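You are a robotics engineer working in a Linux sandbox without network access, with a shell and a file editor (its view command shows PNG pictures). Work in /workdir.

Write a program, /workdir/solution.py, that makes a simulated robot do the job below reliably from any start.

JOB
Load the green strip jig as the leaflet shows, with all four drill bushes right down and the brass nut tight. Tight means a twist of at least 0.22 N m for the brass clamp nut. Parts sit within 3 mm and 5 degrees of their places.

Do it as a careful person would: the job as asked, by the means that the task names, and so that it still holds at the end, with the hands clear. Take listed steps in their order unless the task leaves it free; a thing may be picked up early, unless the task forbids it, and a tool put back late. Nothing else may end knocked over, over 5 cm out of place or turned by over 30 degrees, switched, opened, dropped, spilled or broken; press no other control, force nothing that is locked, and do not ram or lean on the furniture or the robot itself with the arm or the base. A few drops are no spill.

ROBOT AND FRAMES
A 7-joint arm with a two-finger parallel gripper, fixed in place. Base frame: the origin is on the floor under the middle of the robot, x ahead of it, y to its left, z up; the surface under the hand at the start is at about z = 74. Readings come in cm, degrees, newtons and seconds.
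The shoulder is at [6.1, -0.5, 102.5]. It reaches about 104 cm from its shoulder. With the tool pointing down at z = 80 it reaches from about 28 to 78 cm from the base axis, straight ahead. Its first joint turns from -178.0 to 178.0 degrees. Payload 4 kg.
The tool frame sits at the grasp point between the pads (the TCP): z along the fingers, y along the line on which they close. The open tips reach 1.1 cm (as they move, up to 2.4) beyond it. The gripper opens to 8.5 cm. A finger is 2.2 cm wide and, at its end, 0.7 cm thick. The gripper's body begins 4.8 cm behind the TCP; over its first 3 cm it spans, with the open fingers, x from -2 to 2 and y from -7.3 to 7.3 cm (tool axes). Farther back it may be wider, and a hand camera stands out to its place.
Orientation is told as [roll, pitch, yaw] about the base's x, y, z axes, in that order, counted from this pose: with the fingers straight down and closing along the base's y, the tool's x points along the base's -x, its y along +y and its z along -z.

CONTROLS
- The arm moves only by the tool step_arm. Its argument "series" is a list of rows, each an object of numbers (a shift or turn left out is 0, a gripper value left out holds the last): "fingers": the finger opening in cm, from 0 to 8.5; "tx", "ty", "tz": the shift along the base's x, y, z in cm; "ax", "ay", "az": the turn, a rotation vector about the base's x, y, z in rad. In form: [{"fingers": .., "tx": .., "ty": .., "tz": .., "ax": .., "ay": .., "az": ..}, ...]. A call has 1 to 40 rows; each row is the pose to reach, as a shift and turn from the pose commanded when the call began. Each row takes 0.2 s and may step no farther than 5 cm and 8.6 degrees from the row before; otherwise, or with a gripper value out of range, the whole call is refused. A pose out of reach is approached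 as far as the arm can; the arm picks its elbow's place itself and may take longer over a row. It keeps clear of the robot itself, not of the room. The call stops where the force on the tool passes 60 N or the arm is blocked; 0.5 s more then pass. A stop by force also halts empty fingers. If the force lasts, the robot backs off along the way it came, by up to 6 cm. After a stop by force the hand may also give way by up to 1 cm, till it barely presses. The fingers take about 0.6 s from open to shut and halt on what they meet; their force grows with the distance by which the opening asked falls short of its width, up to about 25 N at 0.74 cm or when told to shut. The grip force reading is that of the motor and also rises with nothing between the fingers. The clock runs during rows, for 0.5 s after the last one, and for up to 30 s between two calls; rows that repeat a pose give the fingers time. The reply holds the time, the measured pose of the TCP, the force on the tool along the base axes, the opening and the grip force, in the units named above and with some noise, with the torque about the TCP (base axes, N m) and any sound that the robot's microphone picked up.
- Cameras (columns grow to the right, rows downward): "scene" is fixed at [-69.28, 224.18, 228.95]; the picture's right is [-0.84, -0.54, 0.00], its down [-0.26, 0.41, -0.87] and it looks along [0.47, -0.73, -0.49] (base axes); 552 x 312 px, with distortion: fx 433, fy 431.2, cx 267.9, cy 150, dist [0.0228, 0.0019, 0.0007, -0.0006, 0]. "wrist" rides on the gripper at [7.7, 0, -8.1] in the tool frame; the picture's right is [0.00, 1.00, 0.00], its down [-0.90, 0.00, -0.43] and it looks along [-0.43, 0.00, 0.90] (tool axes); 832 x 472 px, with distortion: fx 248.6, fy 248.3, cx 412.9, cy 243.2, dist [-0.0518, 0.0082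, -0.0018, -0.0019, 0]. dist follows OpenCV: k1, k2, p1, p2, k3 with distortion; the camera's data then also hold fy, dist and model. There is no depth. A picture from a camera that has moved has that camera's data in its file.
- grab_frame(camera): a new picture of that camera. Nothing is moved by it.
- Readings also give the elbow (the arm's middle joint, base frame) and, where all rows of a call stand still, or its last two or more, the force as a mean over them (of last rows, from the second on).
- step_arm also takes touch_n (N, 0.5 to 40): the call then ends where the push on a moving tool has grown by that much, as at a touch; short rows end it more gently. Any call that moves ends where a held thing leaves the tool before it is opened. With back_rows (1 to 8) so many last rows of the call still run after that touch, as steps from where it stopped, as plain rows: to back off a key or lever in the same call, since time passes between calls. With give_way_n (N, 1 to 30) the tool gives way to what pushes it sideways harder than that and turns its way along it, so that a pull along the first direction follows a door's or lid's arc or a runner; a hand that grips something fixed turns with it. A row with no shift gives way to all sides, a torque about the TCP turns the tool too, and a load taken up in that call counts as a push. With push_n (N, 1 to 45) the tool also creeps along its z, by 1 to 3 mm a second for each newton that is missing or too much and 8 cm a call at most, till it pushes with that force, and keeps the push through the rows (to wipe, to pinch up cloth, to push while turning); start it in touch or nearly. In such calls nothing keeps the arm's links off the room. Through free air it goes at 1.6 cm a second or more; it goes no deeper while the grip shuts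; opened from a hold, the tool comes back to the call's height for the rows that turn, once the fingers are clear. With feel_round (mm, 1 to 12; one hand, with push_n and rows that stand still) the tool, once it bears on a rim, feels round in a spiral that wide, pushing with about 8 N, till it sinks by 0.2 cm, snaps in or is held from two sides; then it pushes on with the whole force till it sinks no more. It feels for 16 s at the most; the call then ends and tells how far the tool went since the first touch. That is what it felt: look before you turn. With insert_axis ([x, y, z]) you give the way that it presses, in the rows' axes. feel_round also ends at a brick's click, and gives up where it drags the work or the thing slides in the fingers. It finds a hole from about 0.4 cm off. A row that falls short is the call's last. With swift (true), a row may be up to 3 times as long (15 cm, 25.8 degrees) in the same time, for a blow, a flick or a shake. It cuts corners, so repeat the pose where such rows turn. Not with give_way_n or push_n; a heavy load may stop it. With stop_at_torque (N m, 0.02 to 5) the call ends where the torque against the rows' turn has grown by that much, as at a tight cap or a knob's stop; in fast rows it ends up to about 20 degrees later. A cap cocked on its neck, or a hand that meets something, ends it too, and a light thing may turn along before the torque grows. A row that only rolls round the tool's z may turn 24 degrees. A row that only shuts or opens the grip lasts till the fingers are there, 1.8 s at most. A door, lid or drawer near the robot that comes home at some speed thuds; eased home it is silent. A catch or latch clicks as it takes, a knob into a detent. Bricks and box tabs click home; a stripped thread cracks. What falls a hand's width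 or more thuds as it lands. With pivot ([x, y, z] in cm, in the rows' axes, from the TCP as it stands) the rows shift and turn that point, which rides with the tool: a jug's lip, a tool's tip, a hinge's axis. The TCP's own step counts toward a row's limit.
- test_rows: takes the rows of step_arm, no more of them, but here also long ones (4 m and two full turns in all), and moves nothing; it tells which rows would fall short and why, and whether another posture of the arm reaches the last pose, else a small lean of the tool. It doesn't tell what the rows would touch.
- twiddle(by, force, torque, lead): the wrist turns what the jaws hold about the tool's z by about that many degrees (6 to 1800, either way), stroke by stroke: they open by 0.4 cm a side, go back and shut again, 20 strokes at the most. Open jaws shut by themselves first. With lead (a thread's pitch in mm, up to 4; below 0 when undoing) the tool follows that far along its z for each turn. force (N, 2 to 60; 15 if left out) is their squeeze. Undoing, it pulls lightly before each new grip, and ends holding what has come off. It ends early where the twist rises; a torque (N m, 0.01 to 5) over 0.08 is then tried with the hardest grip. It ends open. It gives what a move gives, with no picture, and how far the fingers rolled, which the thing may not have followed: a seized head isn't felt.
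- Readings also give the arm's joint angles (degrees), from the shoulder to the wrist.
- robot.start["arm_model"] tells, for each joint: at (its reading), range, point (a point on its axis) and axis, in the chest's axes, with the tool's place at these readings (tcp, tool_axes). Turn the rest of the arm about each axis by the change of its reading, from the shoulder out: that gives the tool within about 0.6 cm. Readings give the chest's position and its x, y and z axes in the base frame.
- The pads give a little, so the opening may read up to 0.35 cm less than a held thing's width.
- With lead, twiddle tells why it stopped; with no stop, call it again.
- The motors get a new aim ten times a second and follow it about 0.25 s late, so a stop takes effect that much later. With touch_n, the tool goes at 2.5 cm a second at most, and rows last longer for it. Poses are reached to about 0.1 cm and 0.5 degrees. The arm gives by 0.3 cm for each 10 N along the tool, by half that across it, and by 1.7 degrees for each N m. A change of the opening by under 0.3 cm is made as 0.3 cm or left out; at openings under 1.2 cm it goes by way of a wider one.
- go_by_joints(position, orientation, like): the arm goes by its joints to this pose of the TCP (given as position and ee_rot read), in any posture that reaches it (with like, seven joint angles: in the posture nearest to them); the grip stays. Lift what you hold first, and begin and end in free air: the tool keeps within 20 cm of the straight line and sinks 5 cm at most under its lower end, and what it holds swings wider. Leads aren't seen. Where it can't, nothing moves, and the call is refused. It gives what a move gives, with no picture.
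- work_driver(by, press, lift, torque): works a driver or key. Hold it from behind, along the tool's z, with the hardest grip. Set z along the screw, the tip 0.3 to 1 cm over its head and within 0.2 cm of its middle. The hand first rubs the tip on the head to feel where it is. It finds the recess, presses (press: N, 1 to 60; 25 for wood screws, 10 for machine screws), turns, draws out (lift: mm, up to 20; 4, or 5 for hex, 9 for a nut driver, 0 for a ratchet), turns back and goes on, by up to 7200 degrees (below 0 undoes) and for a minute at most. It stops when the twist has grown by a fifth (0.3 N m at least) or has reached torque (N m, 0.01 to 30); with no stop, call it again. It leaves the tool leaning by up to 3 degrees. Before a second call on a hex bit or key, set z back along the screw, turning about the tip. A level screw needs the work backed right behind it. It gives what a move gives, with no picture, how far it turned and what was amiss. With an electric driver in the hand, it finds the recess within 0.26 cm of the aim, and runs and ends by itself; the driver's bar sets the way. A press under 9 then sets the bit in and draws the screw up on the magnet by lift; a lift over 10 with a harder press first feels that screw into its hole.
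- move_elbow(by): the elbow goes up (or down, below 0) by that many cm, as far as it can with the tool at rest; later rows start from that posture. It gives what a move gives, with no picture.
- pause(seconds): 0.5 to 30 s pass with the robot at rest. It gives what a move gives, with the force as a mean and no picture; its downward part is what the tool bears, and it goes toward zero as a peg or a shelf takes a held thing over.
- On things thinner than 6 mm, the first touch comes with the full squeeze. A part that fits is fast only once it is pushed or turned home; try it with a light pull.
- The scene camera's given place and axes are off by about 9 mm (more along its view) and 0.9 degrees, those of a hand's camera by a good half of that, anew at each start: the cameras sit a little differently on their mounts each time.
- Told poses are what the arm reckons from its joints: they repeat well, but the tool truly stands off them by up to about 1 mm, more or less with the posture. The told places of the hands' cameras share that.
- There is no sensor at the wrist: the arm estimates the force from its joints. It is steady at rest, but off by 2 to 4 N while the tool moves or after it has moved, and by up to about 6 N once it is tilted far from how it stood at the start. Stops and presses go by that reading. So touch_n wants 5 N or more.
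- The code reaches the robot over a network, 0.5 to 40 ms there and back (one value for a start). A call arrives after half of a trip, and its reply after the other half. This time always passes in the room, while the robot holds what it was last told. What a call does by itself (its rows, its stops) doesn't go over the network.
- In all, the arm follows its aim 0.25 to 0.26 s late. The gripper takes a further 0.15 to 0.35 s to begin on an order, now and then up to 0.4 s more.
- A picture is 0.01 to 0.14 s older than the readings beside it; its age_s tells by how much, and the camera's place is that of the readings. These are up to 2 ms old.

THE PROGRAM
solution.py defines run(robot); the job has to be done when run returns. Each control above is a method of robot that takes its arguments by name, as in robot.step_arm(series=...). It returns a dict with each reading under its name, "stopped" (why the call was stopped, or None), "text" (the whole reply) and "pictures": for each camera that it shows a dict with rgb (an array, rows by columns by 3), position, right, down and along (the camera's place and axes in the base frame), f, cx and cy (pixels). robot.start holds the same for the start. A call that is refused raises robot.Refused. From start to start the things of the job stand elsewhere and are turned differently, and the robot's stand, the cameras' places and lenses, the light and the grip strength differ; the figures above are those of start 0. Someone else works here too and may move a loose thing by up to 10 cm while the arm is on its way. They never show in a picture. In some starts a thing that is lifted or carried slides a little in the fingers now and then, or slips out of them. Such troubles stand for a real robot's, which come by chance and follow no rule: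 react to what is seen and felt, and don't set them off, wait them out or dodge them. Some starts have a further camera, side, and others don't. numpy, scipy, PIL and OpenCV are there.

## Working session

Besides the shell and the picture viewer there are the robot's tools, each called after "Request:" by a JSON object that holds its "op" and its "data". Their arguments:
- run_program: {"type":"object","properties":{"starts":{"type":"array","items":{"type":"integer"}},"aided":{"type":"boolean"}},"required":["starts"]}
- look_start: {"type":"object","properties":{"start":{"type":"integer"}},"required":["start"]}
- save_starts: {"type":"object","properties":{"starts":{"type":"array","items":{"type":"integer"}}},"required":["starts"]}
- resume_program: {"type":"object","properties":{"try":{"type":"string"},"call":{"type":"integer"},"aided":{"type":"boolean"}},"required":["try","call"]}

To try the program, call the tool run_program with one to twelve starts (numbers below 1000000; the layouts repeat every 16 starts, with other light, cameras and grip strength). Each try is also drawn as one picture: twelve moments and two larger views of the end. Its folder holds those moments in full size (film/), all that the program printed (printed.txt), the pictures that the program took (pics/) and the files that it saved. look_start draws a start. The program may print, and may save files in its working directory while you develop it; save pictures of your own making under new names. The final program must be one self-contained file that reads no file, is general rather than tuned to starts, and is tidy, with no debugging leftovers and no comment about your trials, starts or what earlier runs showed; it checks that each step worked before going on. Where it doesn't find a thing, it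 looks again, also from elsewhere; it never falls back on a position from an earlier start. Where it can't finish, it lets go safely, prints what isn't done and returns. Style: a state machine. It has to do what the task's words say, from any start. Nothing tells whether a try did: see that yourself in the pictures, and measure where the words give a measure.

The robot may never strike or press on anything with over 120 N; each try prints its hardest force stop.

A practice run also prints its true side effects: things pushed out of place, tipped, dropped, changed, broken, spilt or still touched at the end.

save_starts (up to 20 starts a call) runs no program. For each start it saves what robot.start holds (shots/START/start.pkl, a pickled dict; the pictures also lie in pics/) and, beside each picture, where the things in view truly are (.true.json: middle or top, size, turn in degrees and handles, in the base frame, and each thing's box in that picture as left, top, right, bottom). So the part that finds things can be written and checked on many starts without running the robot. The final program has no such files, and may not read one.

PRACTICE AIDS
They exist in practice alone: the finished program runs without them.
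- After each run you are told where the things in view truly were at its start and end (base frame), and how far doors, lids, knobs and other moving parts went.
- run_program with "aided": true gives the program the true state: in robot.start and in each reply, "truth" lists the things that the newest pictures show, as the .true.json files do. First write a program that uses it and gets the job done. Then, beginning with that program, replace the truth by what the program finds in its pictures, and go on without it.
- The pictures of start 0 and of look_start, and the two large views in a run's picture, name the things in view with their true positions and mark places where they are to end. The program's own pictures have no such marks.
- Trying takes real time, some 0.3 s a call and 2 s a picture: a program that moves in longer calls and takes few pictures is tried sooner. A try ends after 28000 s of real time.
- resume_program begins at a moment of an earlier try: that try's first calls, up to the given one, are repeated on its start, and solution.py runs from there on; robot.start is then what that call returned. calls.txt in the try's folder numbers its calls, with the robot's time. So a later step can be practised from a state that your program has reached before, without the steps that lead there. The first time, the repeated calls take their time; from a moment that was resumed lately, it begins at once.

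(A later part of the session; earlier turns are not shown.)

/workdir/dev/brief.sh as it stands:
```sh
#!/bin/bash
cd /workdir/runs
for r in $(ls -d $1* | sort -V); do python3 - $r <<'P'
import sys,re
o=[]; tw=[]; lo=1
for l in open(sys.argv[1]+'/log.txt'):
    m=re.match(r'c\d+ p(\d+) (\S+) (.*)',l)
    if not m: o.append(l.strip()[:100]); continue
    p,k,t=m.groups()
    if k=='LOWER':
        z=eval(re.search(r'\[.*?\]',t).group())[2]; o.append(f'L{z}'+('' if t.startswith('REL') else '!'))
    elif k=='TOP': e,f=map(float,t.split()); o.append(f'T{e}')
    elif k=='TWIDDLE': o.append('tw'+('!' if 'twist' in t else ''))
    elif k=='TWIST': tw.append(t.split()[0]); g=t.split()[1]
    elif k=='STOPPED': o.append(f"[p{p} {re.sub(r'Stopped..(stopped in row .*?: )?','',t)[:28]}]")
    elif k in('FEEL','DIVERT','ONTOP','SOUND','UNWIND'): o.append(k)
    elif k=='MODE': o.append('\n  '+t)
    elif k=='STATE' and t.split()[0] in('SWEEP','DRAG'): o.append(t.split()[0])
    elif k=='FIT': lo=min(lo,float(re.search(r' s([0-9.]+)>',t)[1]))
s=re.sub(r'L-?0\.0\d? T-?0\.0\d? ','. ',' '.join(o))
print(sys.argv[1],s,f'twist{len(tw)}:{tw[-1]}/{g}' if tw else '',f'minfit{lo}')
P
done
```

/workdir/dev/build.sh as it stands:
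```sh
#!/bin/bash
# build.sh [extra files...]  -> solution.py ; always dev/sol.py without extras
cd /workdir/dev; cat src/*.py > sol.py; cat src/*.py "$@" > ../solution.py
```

Request:
{"op": "run_program", "data": {"starts": [4104,5205,5208,5211,5303,5304,5307,5309], "aided": true}}

```text
start 4104: the program ran to its end; ended at 1344 s after 584 calls; force stops 0; side effects: none; picture: runs/030_start4104/film.png
truly, at the start (base frame, cm): steel wear strip middle [45.7, 41.8, 74.6], turned 160.0 degrees; blue bush plate middle [71.1, 31.5, 74.7], turned -109.0 degrees; large drill bush middle [68.7, 6.0, 75.3], turned 102.0 degrees; large drill bush middle [67.2, -8.2, 75.9], turned -93.0 degrees; small drill bush middle [63.3, -3.4, 74.9], turned 91.0 degrees; small drill bush middle [78.6, -11.3, 75.3], turned -99.0 degrees; clamp collar middle [57.8, -7.3, 74.7], turned 70.0 degrees; brass clamp nut middle [49.2, -10.0, 74.9], turned 116.0 degrees; drill bush block middle [67.1, -10.0, 74.9], turned -93.0 degrees
truly, at the end (base frame, cm): steel wear strip middle [61.0, 14.9, 76.6], turned 90.0 degrees; blue bush plate middle [61.0, 15.0, 77.9], turned -90.0 degrees; large drill bush middle [61.0, 21.2, 78.5], turned -12.0 degrees; large drill bush middle [61.0, 8.8, 78.5], turned -77.0 degrees; small drill bush middle [60.9, 18.2, 78.5], turned 98.0 degrees; small drill bush middle [61.0, 11.7, 78.5], turned -130.0 degrees; clamp collar middle [60.9, 15.0, 79.3], turned 163.0 degrees; brass clamp nut middle [61.0, 15.0, 80.9], turned 120.0 degrees; leaflet middle [92.0, 11.0, 87.3], turned -91.0 degrees; drill bush block middle [67.0, -9.9, 74.9], turned -93.0 degrees
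BRING broke off: stopped in row 4: the held thing left the tool; the commanded pose is now the measured one
TAKE broke off: stopped in row 6: the held thing left the tool; the commanded pose is now the measured one
TAKE broke off: the width is wrong
BRING broke off: stopped in row 8: the held thing left the tool; the commanded pose is now the measured one
TAKE broke off: something is in the way
BRING broke off: stopped in row 13: the held thing left the tool; the commanded pose is now the measured one
The jig is loaded and the nut bears a twist of 0.33 N m.
706s cpu164 309MB 584c 135p RECOVER0x1 SEARCH0x1 RECOVER2x1 SEARCH2x1 RECOVER3x3 SEARCH3x7 DRAG3x2 LOWER3x3 SWEEP3x1 LOWER5x4 SEARCH5x4 RECOVER5x1

start 5205: the program ran to its end; ended at 845 s after 317 calls; force stops 0; side effects: none; picture: runs/030_start5205/film.png
truly, at the start (base frame, cm): steel wear strip middle [53.6, 17.6, 74.6], turned 159.0 degrees; blue bush plate middle [79.8, 29.2, 74.7], turned 60.0 degrees; large drill bush middle [59.7, -5.6, 75.3], turned 73.0 degrees; small drill bush middle [72.0, -13.7, 75.3], turned 153.0 degrees; clamp collar middle [54.6, -6.4, 74.7], turned 84.0 degrees; brass clamp nut middle [54.3, -25.0, 74.9], turned 107.0 degrees
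truly, at the end (base frame, cm): steel wear strip middle [71.0, 5.0, 76.6], turned 90.0 degrees; blue bush plate middle [71.0, 4.9, 77.9], turned 90.0 degrees; large drill bush middle [71.0, -1.2, 78.5], turned 13.0 degrees; large drill bush middle [71.0, 11.1, 78.5], turned -30.0 degrees; small drill bush middle [71.0, 1.6, 78.5], turned -116.0 degrees; small drill bush middle [71.0, 8.2, 78.5], turned 73.0 degrees; clamp collar middle [71.0, 5.0, 79.3], turned 173.0 degrees; brass clamp nut middle [71.0, 5.0, 80.9], turned -162.0 degrees; drill bush block middle [82.9, -9.7, 74.9], turned -113.0 degrees; leaflet middle [101.5, -3.1, 87.3], turned -88.0 degrees
The jig is loaded and the nut bears a twist of 0.35 N m.
438s cpu62 298MB 317c 56p LOWER5x3 SEARCH5x2

start 5208: the program ran to its end; ended at 1052 s after 433 calls; force stops 0; side effects: none; picture: runs/030_start5208/film.png
truly, at the start (base frame, cm): steel wear strip middle [45.7, 41.8, 74.6], turned 160.0 degrees; blue bush plate middle [71.1, 31.5, 74.7], turned -109.0 degrees; large drill bush middle [68.7, 6.0, 75.3], turned 102.0 degrees; large drill bush middle [67.2, -8.2, 75.9], turned -93.0 degrees; small drill bush middle [63.3, -3.4, 74.9], turned 91.0 degrees; small drill bush middle [78.6, -11.3, 75.3], turned -99.0 degrees; clamp collar middle [57.8, -7.3, 74.7], turned 70.0 degrees; brass clamp nut middle [49.2, -10.0, 74.9], turned 116.0 degrees; drill bush block middle [67.1, -10.0, 74.9], turned -93.0 degrees
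truly, at the end (base frame, cm): steel wear strip middle [61.0, 15.0, 76.6], turned 90.0 degrees; blue bush plate middle [61.0, 15.0, 77.9], turned -90.0 degrees; large drill bush middle [61.1, 21.2, 78.5], turned 177.0 degrees; large drill bush middle [61.0, 8.8, 78.5], turned 13.0 degrees; small drill bush middle [61.0, 11.7, 78.5], turned -145.0 degrees; small drill bush middle [61.0, 18.3, 78.5], turned -170.0 degrees; clamp collar middle [61.0, 15.0, 79.3], turned 145.0 degrees; brass clamp nut middle [61.0, 15.0, 80.9], turned 125.0 degrees; leaflet middle [92.0, 11.0, 87.3], turned -91.0 degrees; drill bush block middle [67.1, -10.0, 74.9], turned -93.0 degrees
BRING broke off: stopped in row 9: the held thing left the tool; the commanded pose is now the measured one
TAKE broke off: stopped in row 7: the held thing left the tool; the commanded pose is now the measured one
BRING broke off: stopped in row 20: the held thing left the tool; the commanded pose is now the measured one
TAKE broke off: stopped in row 8: the held thing left the tool; the commanded pose is now the measured one
The jig is loaded and the nut bears a twist of 0.32 N m.
536s cpu93 304MB 433c 87p RECOVER4x1 SEARCH4x3 LOWER4x3 RECOVER5x3 SEARCH5x4 LOWER5x2

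start 5211: the program ran to its end; ended at 788 s after 310 calls; force stops 0; side effects: none; picture: runs/030_start5211/film.png
truly, at the start (base frame, cm): steel wear strip middle [56.4, 52.6, 74.6], turned -70.0 degrees; blue bush plate middle [49.6, 27.8, 74.7], turned 100.0 degrees; large drill bush middle [58.9, 3.4, 75.3], turned -143.0 degrees; large drill bush middle [70.0, -5.9, 75.3], turned 99.0 degrees; small drill bush middle [76.3, -3.9, 74.9], turned -67.0 degrees; small drill bush middle [60.7, -2.4, 75.3], turned 135.0 degrees; clamp collar middle [47.6, 12.1, 74.7], turned -85.0 degrees; brass clamp nut middle [43.5, -8.0, 74.9], turned -40.0 degrees
truly, at the end (base frame, cm): steel wear strip middle [66.0, 20.0, 76.6], turned -90.0 degrees; blue bush plate middle [66.0, 20.0, 77.9], turned 90.0 degrees; large drill bush middle [66.0, 13.8, 78.5], turned -70.0 degrees; large drill bush middle [66.0, 26.2, 78.5], turned -170.0 degrees; small drill bush middle [66.0, 23.3, 78.5], turned 43.0 degrees; small drill bush middle [66.0, 16.7, 78.5], turned 165.0 degrees; clamp collar middle [66.0, 20.0, 79.3], turned -24.0 degrees; brass clamp nut middle [66.0, 20.0, 80.9], turned 18.0 degrees; leaflet middle [85.7, 32.8, 87.3], turned -75.0 degrees; drill bush block middle [79.7, -1.0, 74.9], turned -64.0 degrees
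TAKE broke off: the width is wrong
The jig is loaded and the nut bears a twist of 0.35 N m.
408s cpu55 304MB 310c 54p RECOVER3x1 SEARCH3x1 LOWER5x2 SEARCH5x1

start 5303: the program ran to its end; ended at 739 s after 282 calls; force stops 0; side effects: none; picture: runs/030_start5303/film.png
truly, at the start (base frame, cm): steel wear strip middle [49.3, -50.5, 74.6], turned 6.0 degrees; blue bush plate middle [66.3, -60.4, 74.7], turned -172.0 degrees; large drill bush middle [10.1, -66.2, 75.9], turned -179.0 degrees; large drill bush middle [17.0, -74.0, 75.3], turned 22.0 degrees; small drill bush middle [7.4, -60.1, 75.3], turned -122.0 degrees; small drill bush middle [4.3, -54.6, 75.3], turned 19.0 degrees; clamp collar middle [19.7, -54.5, 74.7], turned -146.0 degrees; brass clamp nut middle [4.7, -38.7, 74.9], turned 30.0 degrees; drill bush block middle [4.7, -66.4, 74.9], turned -179.0 degrees
truly, at the end (base frame, cm): steel wear strip middle [35.1, -61.0, 76.6], turned 0.0 degrees; blue bush plate middle [35.0, -61.0, 77.9], turned 180.0 degrees; large drill bush middle [28.8, -61.0, 78.5], turned -105.0 degrees; large drill bush middle [41.2, -61.0, 78.5], turned 97.0 degrees; small drill bush middle [38.3, -61.0, 78.5], turned -47.0 degrees; small drill bush middle [31.7, -61.0, 78.5], turned 48.0 degrees; clamp collar middle [35.1, -61.0, 79.3], turned -116.0 degrees; brass clamp nut middle [35.0, -61.0, 80.9], turned 101.0 degrees; leaflet middle [48.1, -78.2, 87.3], turned -180.0 degrees; drill bush block middle [4.7, -66.4, 74.9], turned -179.0 degrees
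The jig is loaded and the nut bears a twist of 0.45 N m.
393s cpu50 310MB 282c 47p DRAG1x1 SEARCH1x1

start 5304: the program ran to its end; ended at 842 s after 332 calls; force stops 0; side effects: none; picture: runs/030_start5304/film.png
truly, at the start (base frame, cm): steel wear strip middle [45.7, 41.8, 74.6], turned 160.0 degrees; blue bush plate middle [71.1, 31.5, 74.7], turned -109.0 degrees; large drill bush middle [68.7, 6.0, 75.3], turned 102.0 degrees; small drill bush middle [63.3, -3.4, 74.9], turned 91.0 degrees; clamp collar middle [57.8, -7.3, 74.7], turned 70.0 degrees; brass clamp nut middle [49.2, -10.0, 74.9], turned 116.0 degrees; drill bush block middle [67.1, -10.0, 74.9], turned -93.0 degrees
truly, at the end (base frame, cm): steel wear strip middle [61.0, 15.0, 76.6], turned 90.0 degrees; blue bush plate middle [61.0, 15.0, 77.9], turned -90.0 degrees; large drill bush middle [61.0, 21.2, 78.5], turned 160.0 degrees; large drill bush middle [61.0, 8.8, 78.5], turned -75.0 degrees; small drill bush middle [61.0, 18.3, 78.5], turned -102.0 degrees; small drill bush middle [61.0, 11.7, 78.5], turned -130.0 degrees; clamp collar middle [61.0, 15.0, 79.3], turned 161.0 degrees; brass clamp nut middle [61.0, 15.0, 80.9], turned 173.0 degrees; leaflet middle [92.0, 11.0, 87.3], turned -91.0 degrees; drill bush block middle [67.1, -10.0, 74.9], turned -93.0 degrees
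TAKE broke off: the width is wrong
The jig is loaded and the nut bears a twist of 0.43 N m.
431s cpu63 303MB 332c 61p RECOVER3x1 SEARCH3x1 LOWER5x3 SEARCH5x2

start 5307: the program ran to its end; ended at 712 s after 265 calls; force stops 0; side effects: none; picture: runs/030_start5307/film.png
truly, at the start (base frame, cm): steel wear strip middle [56.4, 52.6, 74.6], turned -70.0 degrees; blue bush plate middle [49.6, 27.8, 74.7], turned 100.0 degrees; large drill bush middle [58.9, 3.4, 75.3], turned -143.0 degrees; large drill bush middle [70.0, -5.9, 75.3], turned 99.0 degrees; small drill bush middle [76.3, -3.9, 74.9], turned -67.0 degrees; small drill bush middle [60.7, -2.4, 75.3], turned 135.0 degrees; clamp collar middle [47.6, 12.1, 74.7], turned -85.0 degrees; brass clamp nut middle [43.5, -8.0, 74.9], turned -40.0 degrees
truly, at the end (base frame, cm): steel wear strip middle [66.0, 20.0, 76.6], turned -90.0 degrees; blue bush plate middle [66.0, 20.0, 77.9], turned 90.0 degrees; large drill bush middle [66.1, 26.2, 78.5], turned -69.0 degrees; large drill bush middle [66.0, 13.8, 78.5], turned -171.0 degrees; small drill bush middle [66.0, 23.3, 78.5], turned -16.0 degrees; small drill bush middle [66.0, 16.7, 78.5], turned -135.0 degrees; clamp collar middle [66.0, 20.0, 79.3], turned -25.0 degrees; brass clamp nut middle [66.0, 20.0, 80.9], turned 28.0 degrees; leaflet middle [85.7, 32.8, 87.3], turned -75.0 degrees; drill bush block middle [79.7, -1.0, 74.9], turned -64.0 degrees
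The jig is loaded and the nut bears a twist of 0.39 N m.
379s cpu46 308MB 265c 43p

start 5309: the program ran to its end; ended at 879 s after 349 calls; force stops 0; side effects: none; picture: runs/030_start5309/film.png
truly, at the start (base frame, cm): steel wear strip middle [39.1, 37.7, 74.6], turned 101.0 degrees; blue bush plate middle [62.4, 64.9, 74.7], turned -153.0 degrees; large drill bush middle [71.9, 20.0, 75.3], turned -16.0 degrees; large drill bush middle [65.2, 9.3, 75.3], turned -51.0 degrees; small drill bush middle [56.7, 7.6, 75.9], turned -93.0 degrees; small drill bush middle [74.8, -1.6, 75.3], turned -177.0 degrees; clamp collar middle [39.0, 23.9, 74.7], turned -99.0 degrees; brass clamp nut middle [58.8, -6.6, 74.9], turned -21.0 degrees
truly, at the end (base frame, cm): steel wear strip middle [61.0, 35.0, 76.6], turned 90.0 degrees; blue bush plate middle [61.0, 35.0, 77.9], turned -90.0 degrees; large drill bush middle [61.0, 28.8, 78.5], turned -1.0 degrees; large drill bush middle [61.0, 41.2, 78.5], turned 125.0 degrees; small drill bush middle [61.0, 31.7, 78.5], turned -15.0 degrees; small drill bush middle [61.0, 38.3, 78.5], turned -57.0 degrees; clamp collar middle [61.0, 35.0, 79.3], turned -69.0 degrees; brass clamp nut middle [61.0, 35.0, 80.9], turned 55.0 degrees; leaflet middle [86.1, 22.7, 87.3], turned -89.0 degrees; drill bush block middle [56.8, 9.6, 74.9], turned -93.0 degrees
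TAKE broke off: stopped in row 7: the held thing left the tool; the commanded pose is now the measured one
BRING broke off: stopped in row 10: the held thing left the tool; the commanded pose is now the measured one
TAKE broke off: something is in the way
The jig is loaded and the nut bears a twist of 0.34 N m.
490s cpu82 321MB 349c 64p RECOVER0x1 SEARCH0x1 RECOVER2x1 SEARCH2x1 RECOVER3x1 SEARCH3x2 LOWER3x2
```

```bash
cd /workdir/dev; ./brief.sh 030
```

```text
030_start4104 [p18 the held thing left the tool] . . [p30 the held thing left the tool] . [p38 the width is wrong')] [p44 the held thing left the tool] DRAG DRAG [p59 something is in the way')] L-0.55 SWEEP L-0.06 . L0.17 T0.05 L-0.15 [p106 the held thing left the tool] L0.09 L-0.02 L0.19 T0.03 . . tw T-0.38 tw T-0.45 tw! T-0.09 twist5:0.33/22.80 minfit0.34
030_start5205 . L-0.11 T0.02 . . L0.12 T0.05 L-0.06 L-0.17 c192 p42 UNWIND . . . tw T-0.35 tw T-0.43 tw! T-0.08 twist1:0.35/27.60 minfit0.38
030_start5208 . . . . [p30 the held thing left the tool] L-0.05 L-0.14 . [p53 the held thing left the tool] [p59 the held thing left the tool] [p65 the held thing left the tool] c272 p65 UNWIND L-0.21 L0.17 T0.01 . . tw T-0.38 tw T-0.47 tw! T-0.09 twist4:0.32/40.00 minfit0.34
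030_start5211 L0.16 T0.03 . . [p26 the width is wrong')] . . L0.02 L0.17 T0.07 . . tw T-0.33 tw T-0.39 tw! T-0.1 twist2:0.35/31.50 minfit0.41
030_start5303 . DRAG L0.2 T0.06 L0.06 T0.11 . . L0.17 T0.1 . L0.08 T0.11 tw T-0.31 tw T-0.31 tw! T-0.01 twist1:0.45/25.00 minfit0.32
030_start5304 L-0.12 T-0.03 . L0.11 T0.01 [p26 the width is wrong')] L0.16 T0.01 . L0.15 L0.0 . . L0.1 T0.02 tw T-0.39 tw T-0.44 tw! T-0.11 twist1:0.43/41.00 minfit0.27
030_start5307 L0.12 T0.0 . . L0.1 T0.06 . L0.18 T0.07 . L0.11 T0.08 tw T-0.33 tw T-0.4 tw! T-0.05 twist1:0.39/27.80 minfit0.39
030_start5309 [p18 the held thing left the tool] L0.19 T-0.01 FEEL . [p28 the held thing left the tool] ONTOP L0.21 T0.01 [p36 something is in the way')] L-0.1 L0.11 T0.04 L0.13 T0.03 . . . tw T-0.39 tw T-0.42 tw! T-0.13 twist3:0.34/41.80 minfit0.32
```

```bash
cd /workdir/dev; ./build.sh; rm -rf src_final1; cp -r src src_final2; cmp sol.py ../solution.py && md5sum ../solution.py && grep -nE "truth|open\(|pickle|print|start [0-9]|trial|layout" ../solution.py; python3 -c "print([s%16 for s in range(71200,71216)])"
```

```text
3616f35ebe3acb519077d2470e0b4221  ../solution.py
1388:                    print(f"{state.name} broke off: {trouble}")
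1647:            print(f"The jig is loaded and the nut bears a twist of {self.twist:.2f} N m.")
1652:        print(f"Gave up at {state.name}. Not done: {'; '.join(undone)}.")
[0, 1, 2, 3, 4, 5, 6, 7, 8, 9, 10, 11, 12, 13, 14, 15]
```

Request:
{"op": "run_program", "data": {"starts": [71200,71201,71202,71203,71204,71205,71206,71207]}}

```text
start 71200: the program ran to its end; ended at 713 s after 263 calls; force stops 0; side effects: none; picture: runs/031_start71200/film.png
truly, at the start (base frame, cm): steel wear strip middle [54.3, 31.0, 74.6], turned 28.0 degrees; blue bush plate middle [74.4, 45.5, 74.7], turned 19.0 degrees; large drill bush middle [56.0, -1.7, 75.3], turned -137.0 degrees; large drill bush middle [71.0, -15.2, 75.9], turned -90.0 degrees; small drill bush middle [65.3, -20.2, 75.3], turned -15.0 degrees; small drill bush middle [62.7, -28.0, 75.3], turned 170.0 degrees; clamp collar middle [80.5, -20.4, 74.7], turned 169.0 degrees; brass clamp nut middle [48.2, -20.1, 74.9], turned 122.0 degrees
truly, at the end (base frame, cm): steel wear strip middle [66.0, 10.0, 76.6], turned 90.0 degrees; blue bush plate middle [66.0, 10.0, 77.9], turned -90.0 degrees; large drill bush middle [66.0, 16.1, 78.5], turned -91.0 degrees; large drill bush middle [66.1, 3.8, 78.5], turned 0.0 degrees; small drill bush middle [66.0, 6.6, 78.5], turned 75.0 degrees; small drill bush middle [66.0, 13.3, 78.5], turned -145.0 degrees; clamp collar middle [66.1, 10.0, 79.3], turned -86.0 degrees; brass clamp nut middle [66.0, 10.0, 80.9], turned -152.0 degrees; leaflet middle [90.6, 11.8, 87.3], turned -99.0 degrees; drill bush block middle [71.0, -17.0, 74.9], turned -90.0 degrees
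The jig is loaded and the nut bears a twist of 0.34 N m.

start 71201: the program ran to its end; ended at 731 s after 273 calls; force stops 0; side effects: none; picture: runs/031_start71201/film.png
truly, at the start (base frame, cm): steel wear strip middle [56.5, 15.7, 74.6], turned -88.0 degrees; blue bush plate middle [65.2, 37.9, 74.7], turned 147.0 degrees; large drill bush middle [58.7, -5.3, 75.3], turned -67.0 degrees; large drill bush middle [59.5, -12.4, 75.3], turned -156.0 degrees; small drill bush middle [74.8, -17.6, 75.9], turned -90.0 degrees; small drill bush middle [62.4, -30.5, 75.3], turned 172.0 degrees; clamp collar middle [77.5, -3.7, 74.7], turned -151.0 degrees; brass clamp nut middle [60.3, -21.3, 74.9], turned -20.0 degrees
truly, at the end (base frame, cm): steel wear strip middle [66.0, 10.0, 76.6], turned -90.0 degrees; blue bush plate middle [66.0, 10.0, 77.9], turned 90.0 degrees; large drill bush middle [66.1, 3.8, 78.5], turned -8.0 degrees; large drill bush middle [66.1, 16.2, 78.5], turned -80.0 degrees; small drill bush middle [66.0, 13.2, 78.5], turned 1.0 degrees; small drill bush middle [66.1, 6.6, 78.5], turned -83.0 degrees; clamp collar middle [66.0, 10.0, 79.3], turned -166.0 degrees; brass clamp nut middle [66.0, 10.0, 80.9], turned 64.0 degrees; leaflet middle [89.9, 22.3, 87.3], turned -97.0 degrees; drill bush block middle [74.8, -15.6, 74.9], turned -90.0 degrees
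The jig is loaded and the nut bears a twist of 0.47 N m.

start 71202: the program ran to its end; ended at 774 s after 300 calls; force stops 0; side effects: none; picture: runs/031_start71202/film.png
truly, at the start (base frame, cm): steel wear strip middle [41.8, 29.3, 74.6], turned 164.0 degrees; blue bush plate middle [57.0, 57.6, 74.7], turned -29.0 degrees; large drill bush middle [72.8, 7.5, 75.3], turned 135.0 degrees; large drill bush middle [58.4, -9.5, 75.3], turned -62.0 degrees; small drill bush middle [66.4, -6.4, 75.9], turned 115.0 degrees; small drill bush middle [75.9, -7.4, 75.3], turned 74.0 degrees; clamp collar middle [72.4, 12.4, 74.7], turned 175.0 degrees; brass clamp nut middle [52.9, -3.2, 74.9], turned 116.0 degrees
truly, at the end (base frame, cm): steel wear strip middle [61.0, 20.0, 76.6], turned 90.0 degrees; blue bush plate middle [61.0, 20.0, 77.9], turned -90.0 degrees; large drill bush middle [61.0, 26.2, 78.5], turned 165.0 degrees; large drill bush middle [61.0, 13.8, 78.5], turned 28.0 degrees; small drill bush middle [61.0, 16.7, 78.5], turned 138.0 degrees; small drill bush middle [61.0, 23.3, 78.5], turned 163.0 degrees; clamp collar middle [61.0, 20.0, 79.3], turned -108.0 degrees; brass clamp nut middle [61.0, 20.0, 80.9], turned -172.0 degrees; leaflet middle [90.2, 21.8, 87.3], turned -84.0 degrees; drill bush block middle [66.8, -8.3, 74.9], turned -83.0 degrees
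AIM broke off: something has moved
The jig is loaded and the nut bears a twist of 0.45 N m.

start 71203: the program ran to its end; ended at 784 s after 310 calls; force stops 0; side effects: none; picture: runs/031_start71203/film.png
truly, at the start (base frame, cm): steel wear strip middle [48.6, 39.8, 74.6], turned 116.0 degrees; blue bush plate middle [69.0, 51.5, 74.7], turned 112.0 degrees; large drill bush middle [73.8, 3.5, 75.9], turned -83.0 degrees; large drill bush middle [74.2, -0.1, 75.9], turned -83.0 degrees; small drill bush middle [83.3, -10.1, 75.3], turned -158.0 degrees; small drill bush middle [67.8, -10.5, 75.3], turned 83.0 degrees; clamp collar middle [60.1, -0.1, 74.7], turned -171.0 degrees; brass clamp nut middle [51.7, -9.6, 74.9], turned -29.0 degrees; drill bush block middle [74.4, -1.9, 74.9], turned -83.0 degrees
truly, at the end (base frame, cm): steel wear strip middle [66.0, 20.0, 76.6], turned 90.0 degrees; blue bush plate middle [66.0, 20.0, 77.9], turned 90.0 degrees; large drill bush middle [66.0, 13.8, 78.5], turned -75.0 degrees; large drill bush middle [66.0, 26.2, 78.5], turned -15.0 degrees; small drill bush middle [66.0, 23.3, 78.5], turned -99.0 degrees; small drill bush middle [66.0, 16.7, 78.5], turned 128.0 degrees; clamp collar middle [66.0, 20.0, 79.3], turned -81.0 degrees; brass clamp nut middle [66.0, 20.0, 80.9], turned -3.0 degrees; drill bush block middle [74.4, -1.9, 74.9], turned -83.0 degrees; leaflet middle [93.2, 33.4, 87.3], turned -78.0 degrees
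The jig is loaded and the nut bears a twist of 0.38 N m.

start 71204: the program ran to its end; ended at 763 s after 288 calls; force stops 0; side effects: none; picture: runs/031_start71204/film.png
truly, at the start (base frame, cm): steel wear strip middle [45.9, 28.9, 74.6], turned 27.0 degrees; blue bush plate middle [65.6, 30.9, 74.7], turned -152.0 degrees; large drill bush middle [74.2, 1.1, 75.3], turned 75.0 degrees; large drill bush middle [73.6, -6.2, 75.3], turned 34.0 degrees; small drill bush middle [75.2, -23.0, 75.3], turned -31.0 degrees; small drill bush middle [59.3, -25.8, 75.3], turned -177.0 degrees; clamp collar middle [50.5, 7.3, 74.7], turned 82.0 degrees; brass clamp nut middle [41.0, -16.6, 74.9], turned -15.0 degrees
truly, at the end (base frame, cm): steel wear strip middle [61.0, 5.0, 76.6], turned -90.0 degrees; blue bush plate middle [61.0, 4.9, 77.9], turned -90.0 degrees; large drill bush middle [61.0, 11.1, 78.5], turned 150.0 degrees; large drill bush middle [61.0, -1.2, 78.5], turned -12.0 degrees; small drill bush middle [61.0, 8.2, 78.5], turned 29.0 degrees; small drill bush middle [61.0, 1.6, 78.5], turned -72.0 degrees; clamp collar middle [61.1, 5.0, 79.3], turned 157.0 degrees; brass clamp nut middle [61.0, 5.0, 80.9], turned 72.0 degrees; leaflet middle [91.5, 4.6, 87.3], turned -91.0 degrees; drill bush block middle [66.0, -22.0, 74.9], turned -90.0 degrees
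The jig is loaded and the nut bears a twist of 0.43 N m.

start 71205: the program ran to its end; ended at 839 s after 331 calls; force stops 0; side effects: none; picture: runs/031_start71205/film.png
truly, at the start (base frame, cm): steel wear strip middle [53.6, 17.6, 74.6], turned 159.0 degrees; blue bush plate middle [79.8, 29.2, 74.7], turned 60.0 degrees; large drill bush middle [59.7, -5.6, 75.3], turned 73.0 degrees; large drill bush middle [83.6, -8.1, 75.9], turned -113.0 degrees; small drill bush middle [72.0, -13.7, 75.3], turned 153.0 degrees; small drill bush middle [85.2, -17.5, 75.0], turned -113.0 degrees; clamp collar middle [54.6, -6.4, 74.7], turned 84.0 degrees; brass clamp nut middle [54.3, -25.0, 74.9], turned 107.0 degrees
truly, at the end (base frame, cm): steel wear strip middle [71.0, 5.0, 76.6], turned 90.0 degrees; blue bush plate middle [71.0, 4.9, 77.9], turned 90.0 degrees; large drill bush middle [71.0, -1.2, 78.5], turned 43.0 degrees; large drill bush middle [71.0, 11.1, 78.5], turned -29.0 degrees; small drill bush middle [71.0, 1.6, 78.5], turned -117.0 degrees; small drill bush middle [71.0, 8.2, 78.5], turned 135.0 degrees; clamp collar middle [71.1, 5.0, 79.3], turned 113.0 degrees; brass clamp nut middle [71.0, 5.0, 80.9], turned -164.0 degrees; drill bush block middle [82.9, -9.7, 74.9], turned -113.0 degrees; leaflet middle [101.5, -3.1, 87.3], turned -88.0 degrees
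The jig is loaded and the nut bears a twist of 0.32 N m.

start 71206: the program ran to its end; ended at 897 s after 362 calls; force stops 0; side effects: none; picture: runs/031_start71206/film.png
truly, at the start (base frame, cm): steel wear strip middle [67.2, 49.2, 74.6], turned 43.0 degrees; blue bush plate middle [54.6, 34.7, 74.7], turned -157.0 degrees; large drill bush middle [56.4, 1.8, 75.3], turned -162.0 degrees; large drill bush middle [62.1, -11.0, 75.3], turned -30.0 degrees; small drill bush middle [72.3, -14.5, 75.9], turned -90.0 degrees; clamp collar middle [75.2, -1.4, 74.7], turned 132.0 degrees; brass clamp nut middle [56.0, -13.2, 74.9], turned 38.0 degrees; drill bush block middle [72.3, -12.5, 74.9], turned -90.0 degrees
truly, at the end (base frame, cm): steel wear strip middle [66.0, 15.0, 76.6], turned 90.0 degrees; blue bush plate middle [66.0, 15.0, 77.9], turned -90.0 degrees; large drill bush middle [66.0, 8.8, 78.5], turned -90.0 degrees; large drill bush middle [66.0, 21.2, 78.5], turned -103.0 degrees; small drill bush middle [66.0, 11.7, 78.5], turned 0.0 degrees; small drill bush middle [66.0, 18.3, 78.5], turned 172.0 degrees; clamp collar middle [66.1, 15.0, 79.3], turned 162.0 degrees; brass clamp nut middle [66.0, 15.0, 80.9], turned 96.0 degrees; leaflet middle [91.0, 15.5, 87.3], turned -93.0 degrees; drill bush block middle [72.4, -12.5, 74.9], turned -91.0 degrees
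BRING broke off: stopped in row 6: the held thing left the tool; the commanded pose is now the measured one
TAKE broke off: stopped in row 6: the held thing left the tool; the commanded pose is now the measured one
The jig is loaded and the nut bears a twist of 0.38 N m.

start 71207: the program ran to its end; ended at 806 s after 314 calls; force stops 0; side effects: none; picture: runs/031_start71207/film.png
truly, at the start (base frame, cm): steel wear strip middle [49.3, -50.5, 74.6], turned 6.0 degrees; blue bush plate middle [66.3, -60.4, 74.7], turned -172.0 degrees; large drill bush middle [10.1, -66.2, 75.9], turned -179.0 degrees; large drill bush middle [17.0, -74.0, 75.3], turned 22.0 degrees; small drill bush middle [7.4, -60.1, 75.3], turned -122.0 degrees; small drill bush middle [4.3, -54.6, 75.3], turned 19.0 degrees; clamp collar middle [19.7, -54.5, 74.7], turned -146.0 degrees; brass clamp nut middle [4.7, -38.7, 74.9], turned 30.0 degrees
truly, at the end (base frame, cm): steel wear strip middle [35.1, -61.0, 76.6], turned 0.0 degrees; blue bush plate middle [35.0, -61.0, 77.9], turned 180.0 degrees; large drill bush middle [28.8, -61.0, 78.5], turned -104.0 degrees; large drill bush middle [41.3, -61.0, 78.5], turned 81.0 degrees; small drill bush middle [38.3, -61.0, 78.5], turned -60.0 degrees; small drill bush middle [31.7, -61.0, 78.5], turned 109.0 degrees; clamp collar middle [35.0, -61.0, 79.3], turned -72.0 degrees; brass clamp nut middle [35.0, -61.0, 80.9], turned 93.0 degrees; leaflet middle [48.1, -78.2, 87.3], turned -180.0 degrees; drill bush block middle [4.7, -66.4, 74.9], turned -179.0 degrees
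AIM broke off: something has moved
TAKE broke off: stopped in row 6: the held thing left the tool; the commanded pose is now the measured one
The jig is loaded and the nut bears a twist of 0.43 N m.
```

```bash
cd /workdir; md5sum solution.py; wc -l solution.py
```

```text
3616f35ebe3acb519077d2470e0b4221  solution.py
1747 solution.py
```

Request:
{"op": "run_program", "data": {"starts": [71208,71209,71210,71211,71212,71213,71214,71215]}}

```text
start 71208: the program ran to its end; ended at 1034 s after 420 calls; force stops 0; side effects: none; picture: runs/032_start71208/film.png
truly, at the start (base frame, cm): steel wear strip middle [45.7, 41.8, 74.6], turned 160.0 degrees; blue bush plate middle [71.1, 31.5, 74.7], turned -109.0 degrees; large drill bush middle [68.7, 6.0, 75.3], turned 102.0 degrees; large drill bush middle [67.2, -8.2, 75.9], turned -93.0 degrees; small drill bush middle [63.3, -3.4, 74.9], turned 91.0 degrees; small drill bush middle [78.6, -11.3, 75.3], turned -99.0 degrees; clamp collar middle [57.8, -7.3, 74.7], turned 70.0 degrees; brass clamp nut middle [49.2, -10.0, 74.9], turned 116.0 degrees
truly, at the end (base frame, cm): steel wear strip middle [61.0, 15.0, 76.6], turned 90.0 degrees; blue bush plate middle [61.0, 15.0, 77.9], turned -90.0 degrees; large drill bush middle [61.0, 21.2, 78.5], turned 173.0 degrees; large drill bush middle [61.0, 8.8, 78.5], turned 1.0 degrees; small drill bush middle [61.0, 18.3, 78.5], turned 116.0 degrees; small drill bush middle [61.0, 11.7, 78.5], turned -130.0 degrees; clamp collar middle [61.0, 15.0, 79.3], turned 145.0 degrees; brass clamp nut middle [61.0, 15.0, 80.9], turned 174.0 degrees; leaflet middle [92.0, 11.0, 87.3], turned -91.0 degrees; drill bush block middle [67.1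, -10.0, 74.9], turned -93.0 degrees
TAKE broke off: stopped in row 8: the held thing left the tool; the commanded pose is now the measured one
TAKE broke off: stopped in row 8: the held thing left the tool; the commanded pose is now the measured one
The jig is loaded and the nut bears a twist of 0.44 N m.

start 71209: the program ran to its end; ended at 712 s after 267 calls; force stops 0; side effects: none; picture: runs/032_start71209/film.png
truly, at the start (base frame, cm): steel wear strip middle [46.2, 1.4, 74.6], turned 67.0 degrees; blue bush plate middle [62.6, 41.7, 74.7], turned -75.0 degrees; large drill bush middle [69.4, -8.3, 75.3], turned -52.0 degrees; large drill bush middle [53.2, -13.8, 75.3], turned -129.0 degrees; small drill bush middle [62.7, -11.7, 75.3], turned 130.0 degrees; small drill bush middle [58.5, -16.9, 75.3], turned 93.0 degrees; clamp collar middle [69.2, 7.6, 74.7], turned 18.0 degrees; brass clamp nut middle [49.9, -25.4, 74.9], turned 155.0 degrees
truly, at the end (base frame, cm): steel wear strip middle [61.0, 5.0, 76.6], turned 90.0 degrees; blue bush plate middle [61.0, 5.0, 77.9], turned -90.0 degrees; large drill bush middle [61.0, 11.2, 78.5], turned 38.0 degrees; large drill bush middle [61.0, -1.2, 78.5], turned -113.0 degrees; small drill bush middle [61.0, 8.2, 78.5], turned 145.0 degrees; small drill bush middle [61.0, 1.7, 78.5], turned -177.0 degrees; clamp collar middle [61.0, 4.9, 79.3], turned 93.0 degrees; brass clamp nut middle [61.0, 5.0, 80.9], turned -146.0 degrees; leaflet middle [87.8, 5.7, 87.3], turned -74.0 degrees; drill bush block middle [66.0, -22.0, 74.9], turned -90.0 degrees
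The jig is loaded and the nut bears a twist of 0.36 N m.

start 71210: the program ran to its end; ended at 1736 s after 713 calls; force stops 0; side effects: none; picture: runs/032_start71210/film.png
truly, at the start (base frame, cm): steel wear strip middle [57.0, 32.0, 74.6], turned 63.0 degrees; blue bush plate middle [70.6, 7.3, 74.7], turned 72.0 degrees; large drill bush middle [76.5, -8.2, 75.3], turned 106.0 degrees; large drill bush middle [56.9, -15.9, 75.3], turned -111.0 degrees; small drill bush middle [65.5, -17.4, 75.9], turned -86.0 degrees; small drill bush middle [60.8, -31.7, 75.3], turned -168.0 degrees; clamp collar middle [50.0, 10.0, 74.7], turned -163.0 degrees; brass clamp nut middle [57.9, -8.1, 74.9], turned -92.0 degrees
truly, at the end (base frame, cm): steel wear strip middle [61.0, 10.0, 76.6], turned 90.0 degrees; blue bush plate middle [70.6, 7.3, 74.7], turned 72.0 degrees; large drill bush middle [76.5, -8.2, 75.3], turned 106.0 degrees; large drill bush middle [56.9, -15.9, 75.3], turned -111.0 degrees; small drill bush middle [65.5, -17.4, 75.9], turned -86.0 degrees; small drill bush middle [60.8, -31.7, 75.3], turned -168.0 degrees; clamp collar middle [50.0, 10.0, 74.7], turned -163.0 degrees; brass clamp nut middle [57.9, -8.1, 74.9], turned -92.0 degrees; drill bush block middle [65.4, -15.4, 74.9], turned -86.0 degrees
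Gave up at CHOOSE. Not done: put in 1 x steel strip; put in 1 x blue plate; put in 2 x large bush; put in 2 x small bush; put in 1 x collar; put in 1 x brass nut; tighten the nut.

start 71211: the program ran to its end; ended at 775 s after 306 calls; force stops 0; side effects: none; picture: runs/032_start71211/film.png
truly, at the start (base frame, cm): steel wear strip middle [56.4, 52.6, 74.6], turned -70.0 degrees; blue bush plate middle [49.6, 27.8, 74.7], turned 100.0 degrees; large drill bush middle [58.9, 3.4, 75.3], turned -143.0 degrees; large drill bush middle [70.0, -5.9, 75.3], turned 99.0 degrees; small drill bush middle [76.3, -3.9, 74.9], turned -67.0 degrees; small drill bush middle [60.7, -2.4, 75.3], turned 135.0 degrees; clamp collar middle [47.6, 12.1, 74.7], turned -85.0 degrees; brass clamp nut middle [43.5, -8.0, 74.9], turned -40.0 degrees
truly, at the end (base frame, cm): steel wear strip middle [66.0, 20.0, 76.6], turned -90.0 degrees; blue bush plate middle [66.0, 20.0, 77.9], turned 90.0 degrees; large drill bush middle [66.0, 13.8, 78.5], turned -69.0 degrees; large drill bush middle [66.1, 26.2, 78.5], turned -171.0 degrees; small drill bush middle [66.0, 23.2, 78.5], turned 74.0 degrees; small drill bush middle [66.0, 16.7, 78.5], turned -165.0 degrees; clamp collar middle [66.1, 20.0, 79.3], turned -41.0 degrees; brass clamp nut middle [66.0, 20.0, 80.9], turned 18.0 degrees; leaflet middle [85.7, 32.8, 87.3], turned -75.0 degrees; drill bush block middle [79.7, -1.0, 74.9], turned -64.0 degrees
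AIM broke off: something has moved
The jig is loaded and the nut bears a twist of 0.48 N m.

start 71212: the program ran to its end; ended at 793 s after 307 calls; force stops 0; side effects: none; picture: runs/032_start71212/film.png
truly, at the start (base frame, cm): steel wear strip middle [55.7, 43.9, 74.6], turned -7.0 degrees; blue bush plate middle [71.8, 36.8, 74.7], turned -89.0 degrees; large drill bush middle [60.1, 6.4, 75.3], turned 100.0 degrees; large drill bush middle [70.2, 8.0, 75.9], turned -107.0 degrees; small drill bush middle [57.4, -12.4, 75.3], turned 16.0 degrees; clamp collar middle [71.3, -11.6, 74.7], turned -8.0 degrees; brass clamp nut middle [48.4, -9.8, 74.9], turned 174.0 degrees
truly, at the end (base frame, cm): steel wear strip middle [61.0, 25.0, 76.6], turned -90.0 degrees; blue bush plate middle [61.0, 25.0, 77.9], turned -90.0 degrees; large drill bush middle [61.1, 31.2, 78.5], turned 175.0 degrees; large drill bush middle [61.0, 18.8, 78.5], turned -90.0 degrees; small drill bush middle [61.1, 21.7, 78.5], turned 33.0 degrees; small drill bush middle [61.0, 28.3, 78.5], turned 45.0 degrees; clamp collar middle [61.1, 25.0, 79.3], turned 37.0 degrees; brass clamp nut middle [61.0, 25.0, 80.9], turned -120.0 degrees; drill bush block middle [69.6, 6.3, 74.9], turned -107.0 degrees; leaflet middle [90.5, 17.6, 87.3], turned -98.0 degrees
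TAKE broke off: stopped in row 8: the held thing left the tool; the commanded pose is now the measured one
BRING broke off: stopped in row 5: the held thing left the tool; the commanded pose is now the measured one
The jig is loaded and the nut bears a twist of 0.40 N m.

start 71213: the program ran to its end; ended at 708 s after 264 calls; force stops 0; side effects: none; picture: runs/032_start71213/film.png
truly, at the start (base frame, cm): steel wear strip middle [39.1, 37.7, 74.6], turned 101.0 degrees; blue bush plate middle [62.4, 64.9, 74.7], turned -153.0 degrees; large drill bush middle [71.9, 20.0, 75.3], turned -16.0 degrees; large drill bush middle [65.2, 9.3, 75.3], turned -51.0 degrees; small drill bush middle [56.7, 7.6, 75.9], turned -93.0 degrees; small drill bush middle [74.8, -1.6, 75.3], turned -177.0 degrees; clamp collar middle [39.0, 23.9, 74.7], turned -99.0 degrees; brass clamp nut middle [58.8, -6.6, 74.9], turned -21.0 degrees
truly, at the end (base frame, cm): steel wear strip middle [61.0, 35.0, 76.6], turned 90.0 degrees; blue bush plate middle [61.0, 34.9, 77.9], turned -90.0 degrees; large drill bush middle [61.0, 41.2, 78.5], turned 0.0 degrees; large drill bush middle [61.0, 28.8, 78.5], turned -6.0 degrees; small drill bush middle [61.0, 31.6, 78.5], turned -15.0 degrees; small drill bush middle [61.1, 38.2, 78.5], turned -57.0 degrees; clamp collar middle [61.0, 35.0, 79.3], turned -54.0 degrees; brass clamp nut middle [61.0, 35.0, 80.9], turned 9.0 degrees; leaflet middle [86.1, 22.7, 87.3], turned -89.0 degrees; drill bush block middle [56.8, 9.6, 74.9], turned -93.0 degrees
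The jig is loaded and the nut bears a twist of 0.45 N m.

start 71214: the program ran to its end; ended at 762 s after 297 calls; force stops 0; side effects: none; picture: runs/032_start71214/film.png
truly, at the start (base frame, cm): steel wear strip middle [40.0, 22.4, 74.6], turned 101.0 degrees; blue bush plate middle [79.2, 21.5, 74.7], turned -98.0 degrees; large drill bush middle [75.2, -0.9, 75.3], turned 52.0 degrees; large drill bush middle [59.2, -6.3, 75.9], turned -115.0 degrees; small drill bush middle [70.7, -20.3, 75.3], turned 142.0 degrees; small drill bush middle [84.2, -10.3, 75.3], turned -157.0 degrees; clamp collar middle [79.0, 6.2, 74.7], turned 86.0 degrees; brass clamp nut middle [58.0, -21.2, 74.9], turned -149.0 degrees; drill bush block middle [58.4, -8.0, 74.9], turned -115.0 degrees
truly, at the end (base frame, cm): steel wear strip middle [66.0, 15.0, 76.6], turned 90.0 degrees; blue bush plate middle [66.0, 15.0, 77.9], turned -90.0 degrees; large drill bush middle [66.0, 8.8, 78.5], turned 82.0 degrees; large drill bush middle [66.0, 21.2, 78.5], turned -30.0 degrees; small drill bush middle [66.0, 11.7, 78.5], turned -113.0 degrees; small drill bush middle [66.0, 18.3, 78.5], turned -68.0 degrees; clamp collar middle [66.0, 15.0, 79.3], turned 146.0 degrees; brass clamp nut middle [66.0, 15.0, 80.9], turned -60.0 degrees; leaflet middle [94.6, 20.7, 87.3], turned -91.0 degrees; drill bush block middle [58.4, -8.0, 74.9], turned -115.0 degrees
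The jig is loaded and the nut bears a twist of 0.43 N m.

start 71215: the program ran to its end; ended at 722 s after 279 calls; force stops 0; side effects: none; picture: runs/032_start71215/film.png
truly, at the start (base frame, cm): steel wear strip middle [56.1, 40.5, 74.6], turned 5.0 degrees; blue bush plate middle [41.1, 18.9, 74.7], turned -42.0 degrees; large drill bush middle [72.2, 3.2, 75.3], turned 22.0 degrees; large drill bush middle [71.3, -8.2, 75.9], turned -83.0 degrees; small drill bush middle [53.1, -10.7, 75.3], turned 105.0 degrees; small drill bush middle [64.6, -24.4, 75.3], turned 106.0 degrees; clamp collar middle [51.6, -1.6, 74.7], turned -12.0 degrees; brass clamp nut middle [47.8, -27.8, 74.9], turned 20.0 degrees
truly, at the end (base frame, cm): steel wear strip middle [61.0, 10.0, 76.6], turned -90.0 degrees; blue bush plate middle [61.0, 10.0, 77.9], turned -90.0 degrees; large drill bush middle [61.0, 16.2, 78.5], turned 51.0 degrees; large drill bush middle [61.1, 3.8, 78.5], turned 0.0 degrees; small drill bush middle [61.0, 6.7, 78.5], turned -165.0 degrees; small drill bush middle [61.0, 13.3, 78.5], turned -149.0 degrees; clamp collar middle [61.1, 10.0, 79.3], turned 17.0 degrees; brass clamp nut middle [61.0, 10.0, 80.9], turned 106.0 degrees; drill bush block middle [71.5, -9.9, 74.9], turned -83.0 degrees; leaflet middle [89.8, 3.1, 87.3], turned -82.0 degrees
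AIM broke off: something has moved
The jig is loaded and the nut bears a twist of 0.41 N m.
```

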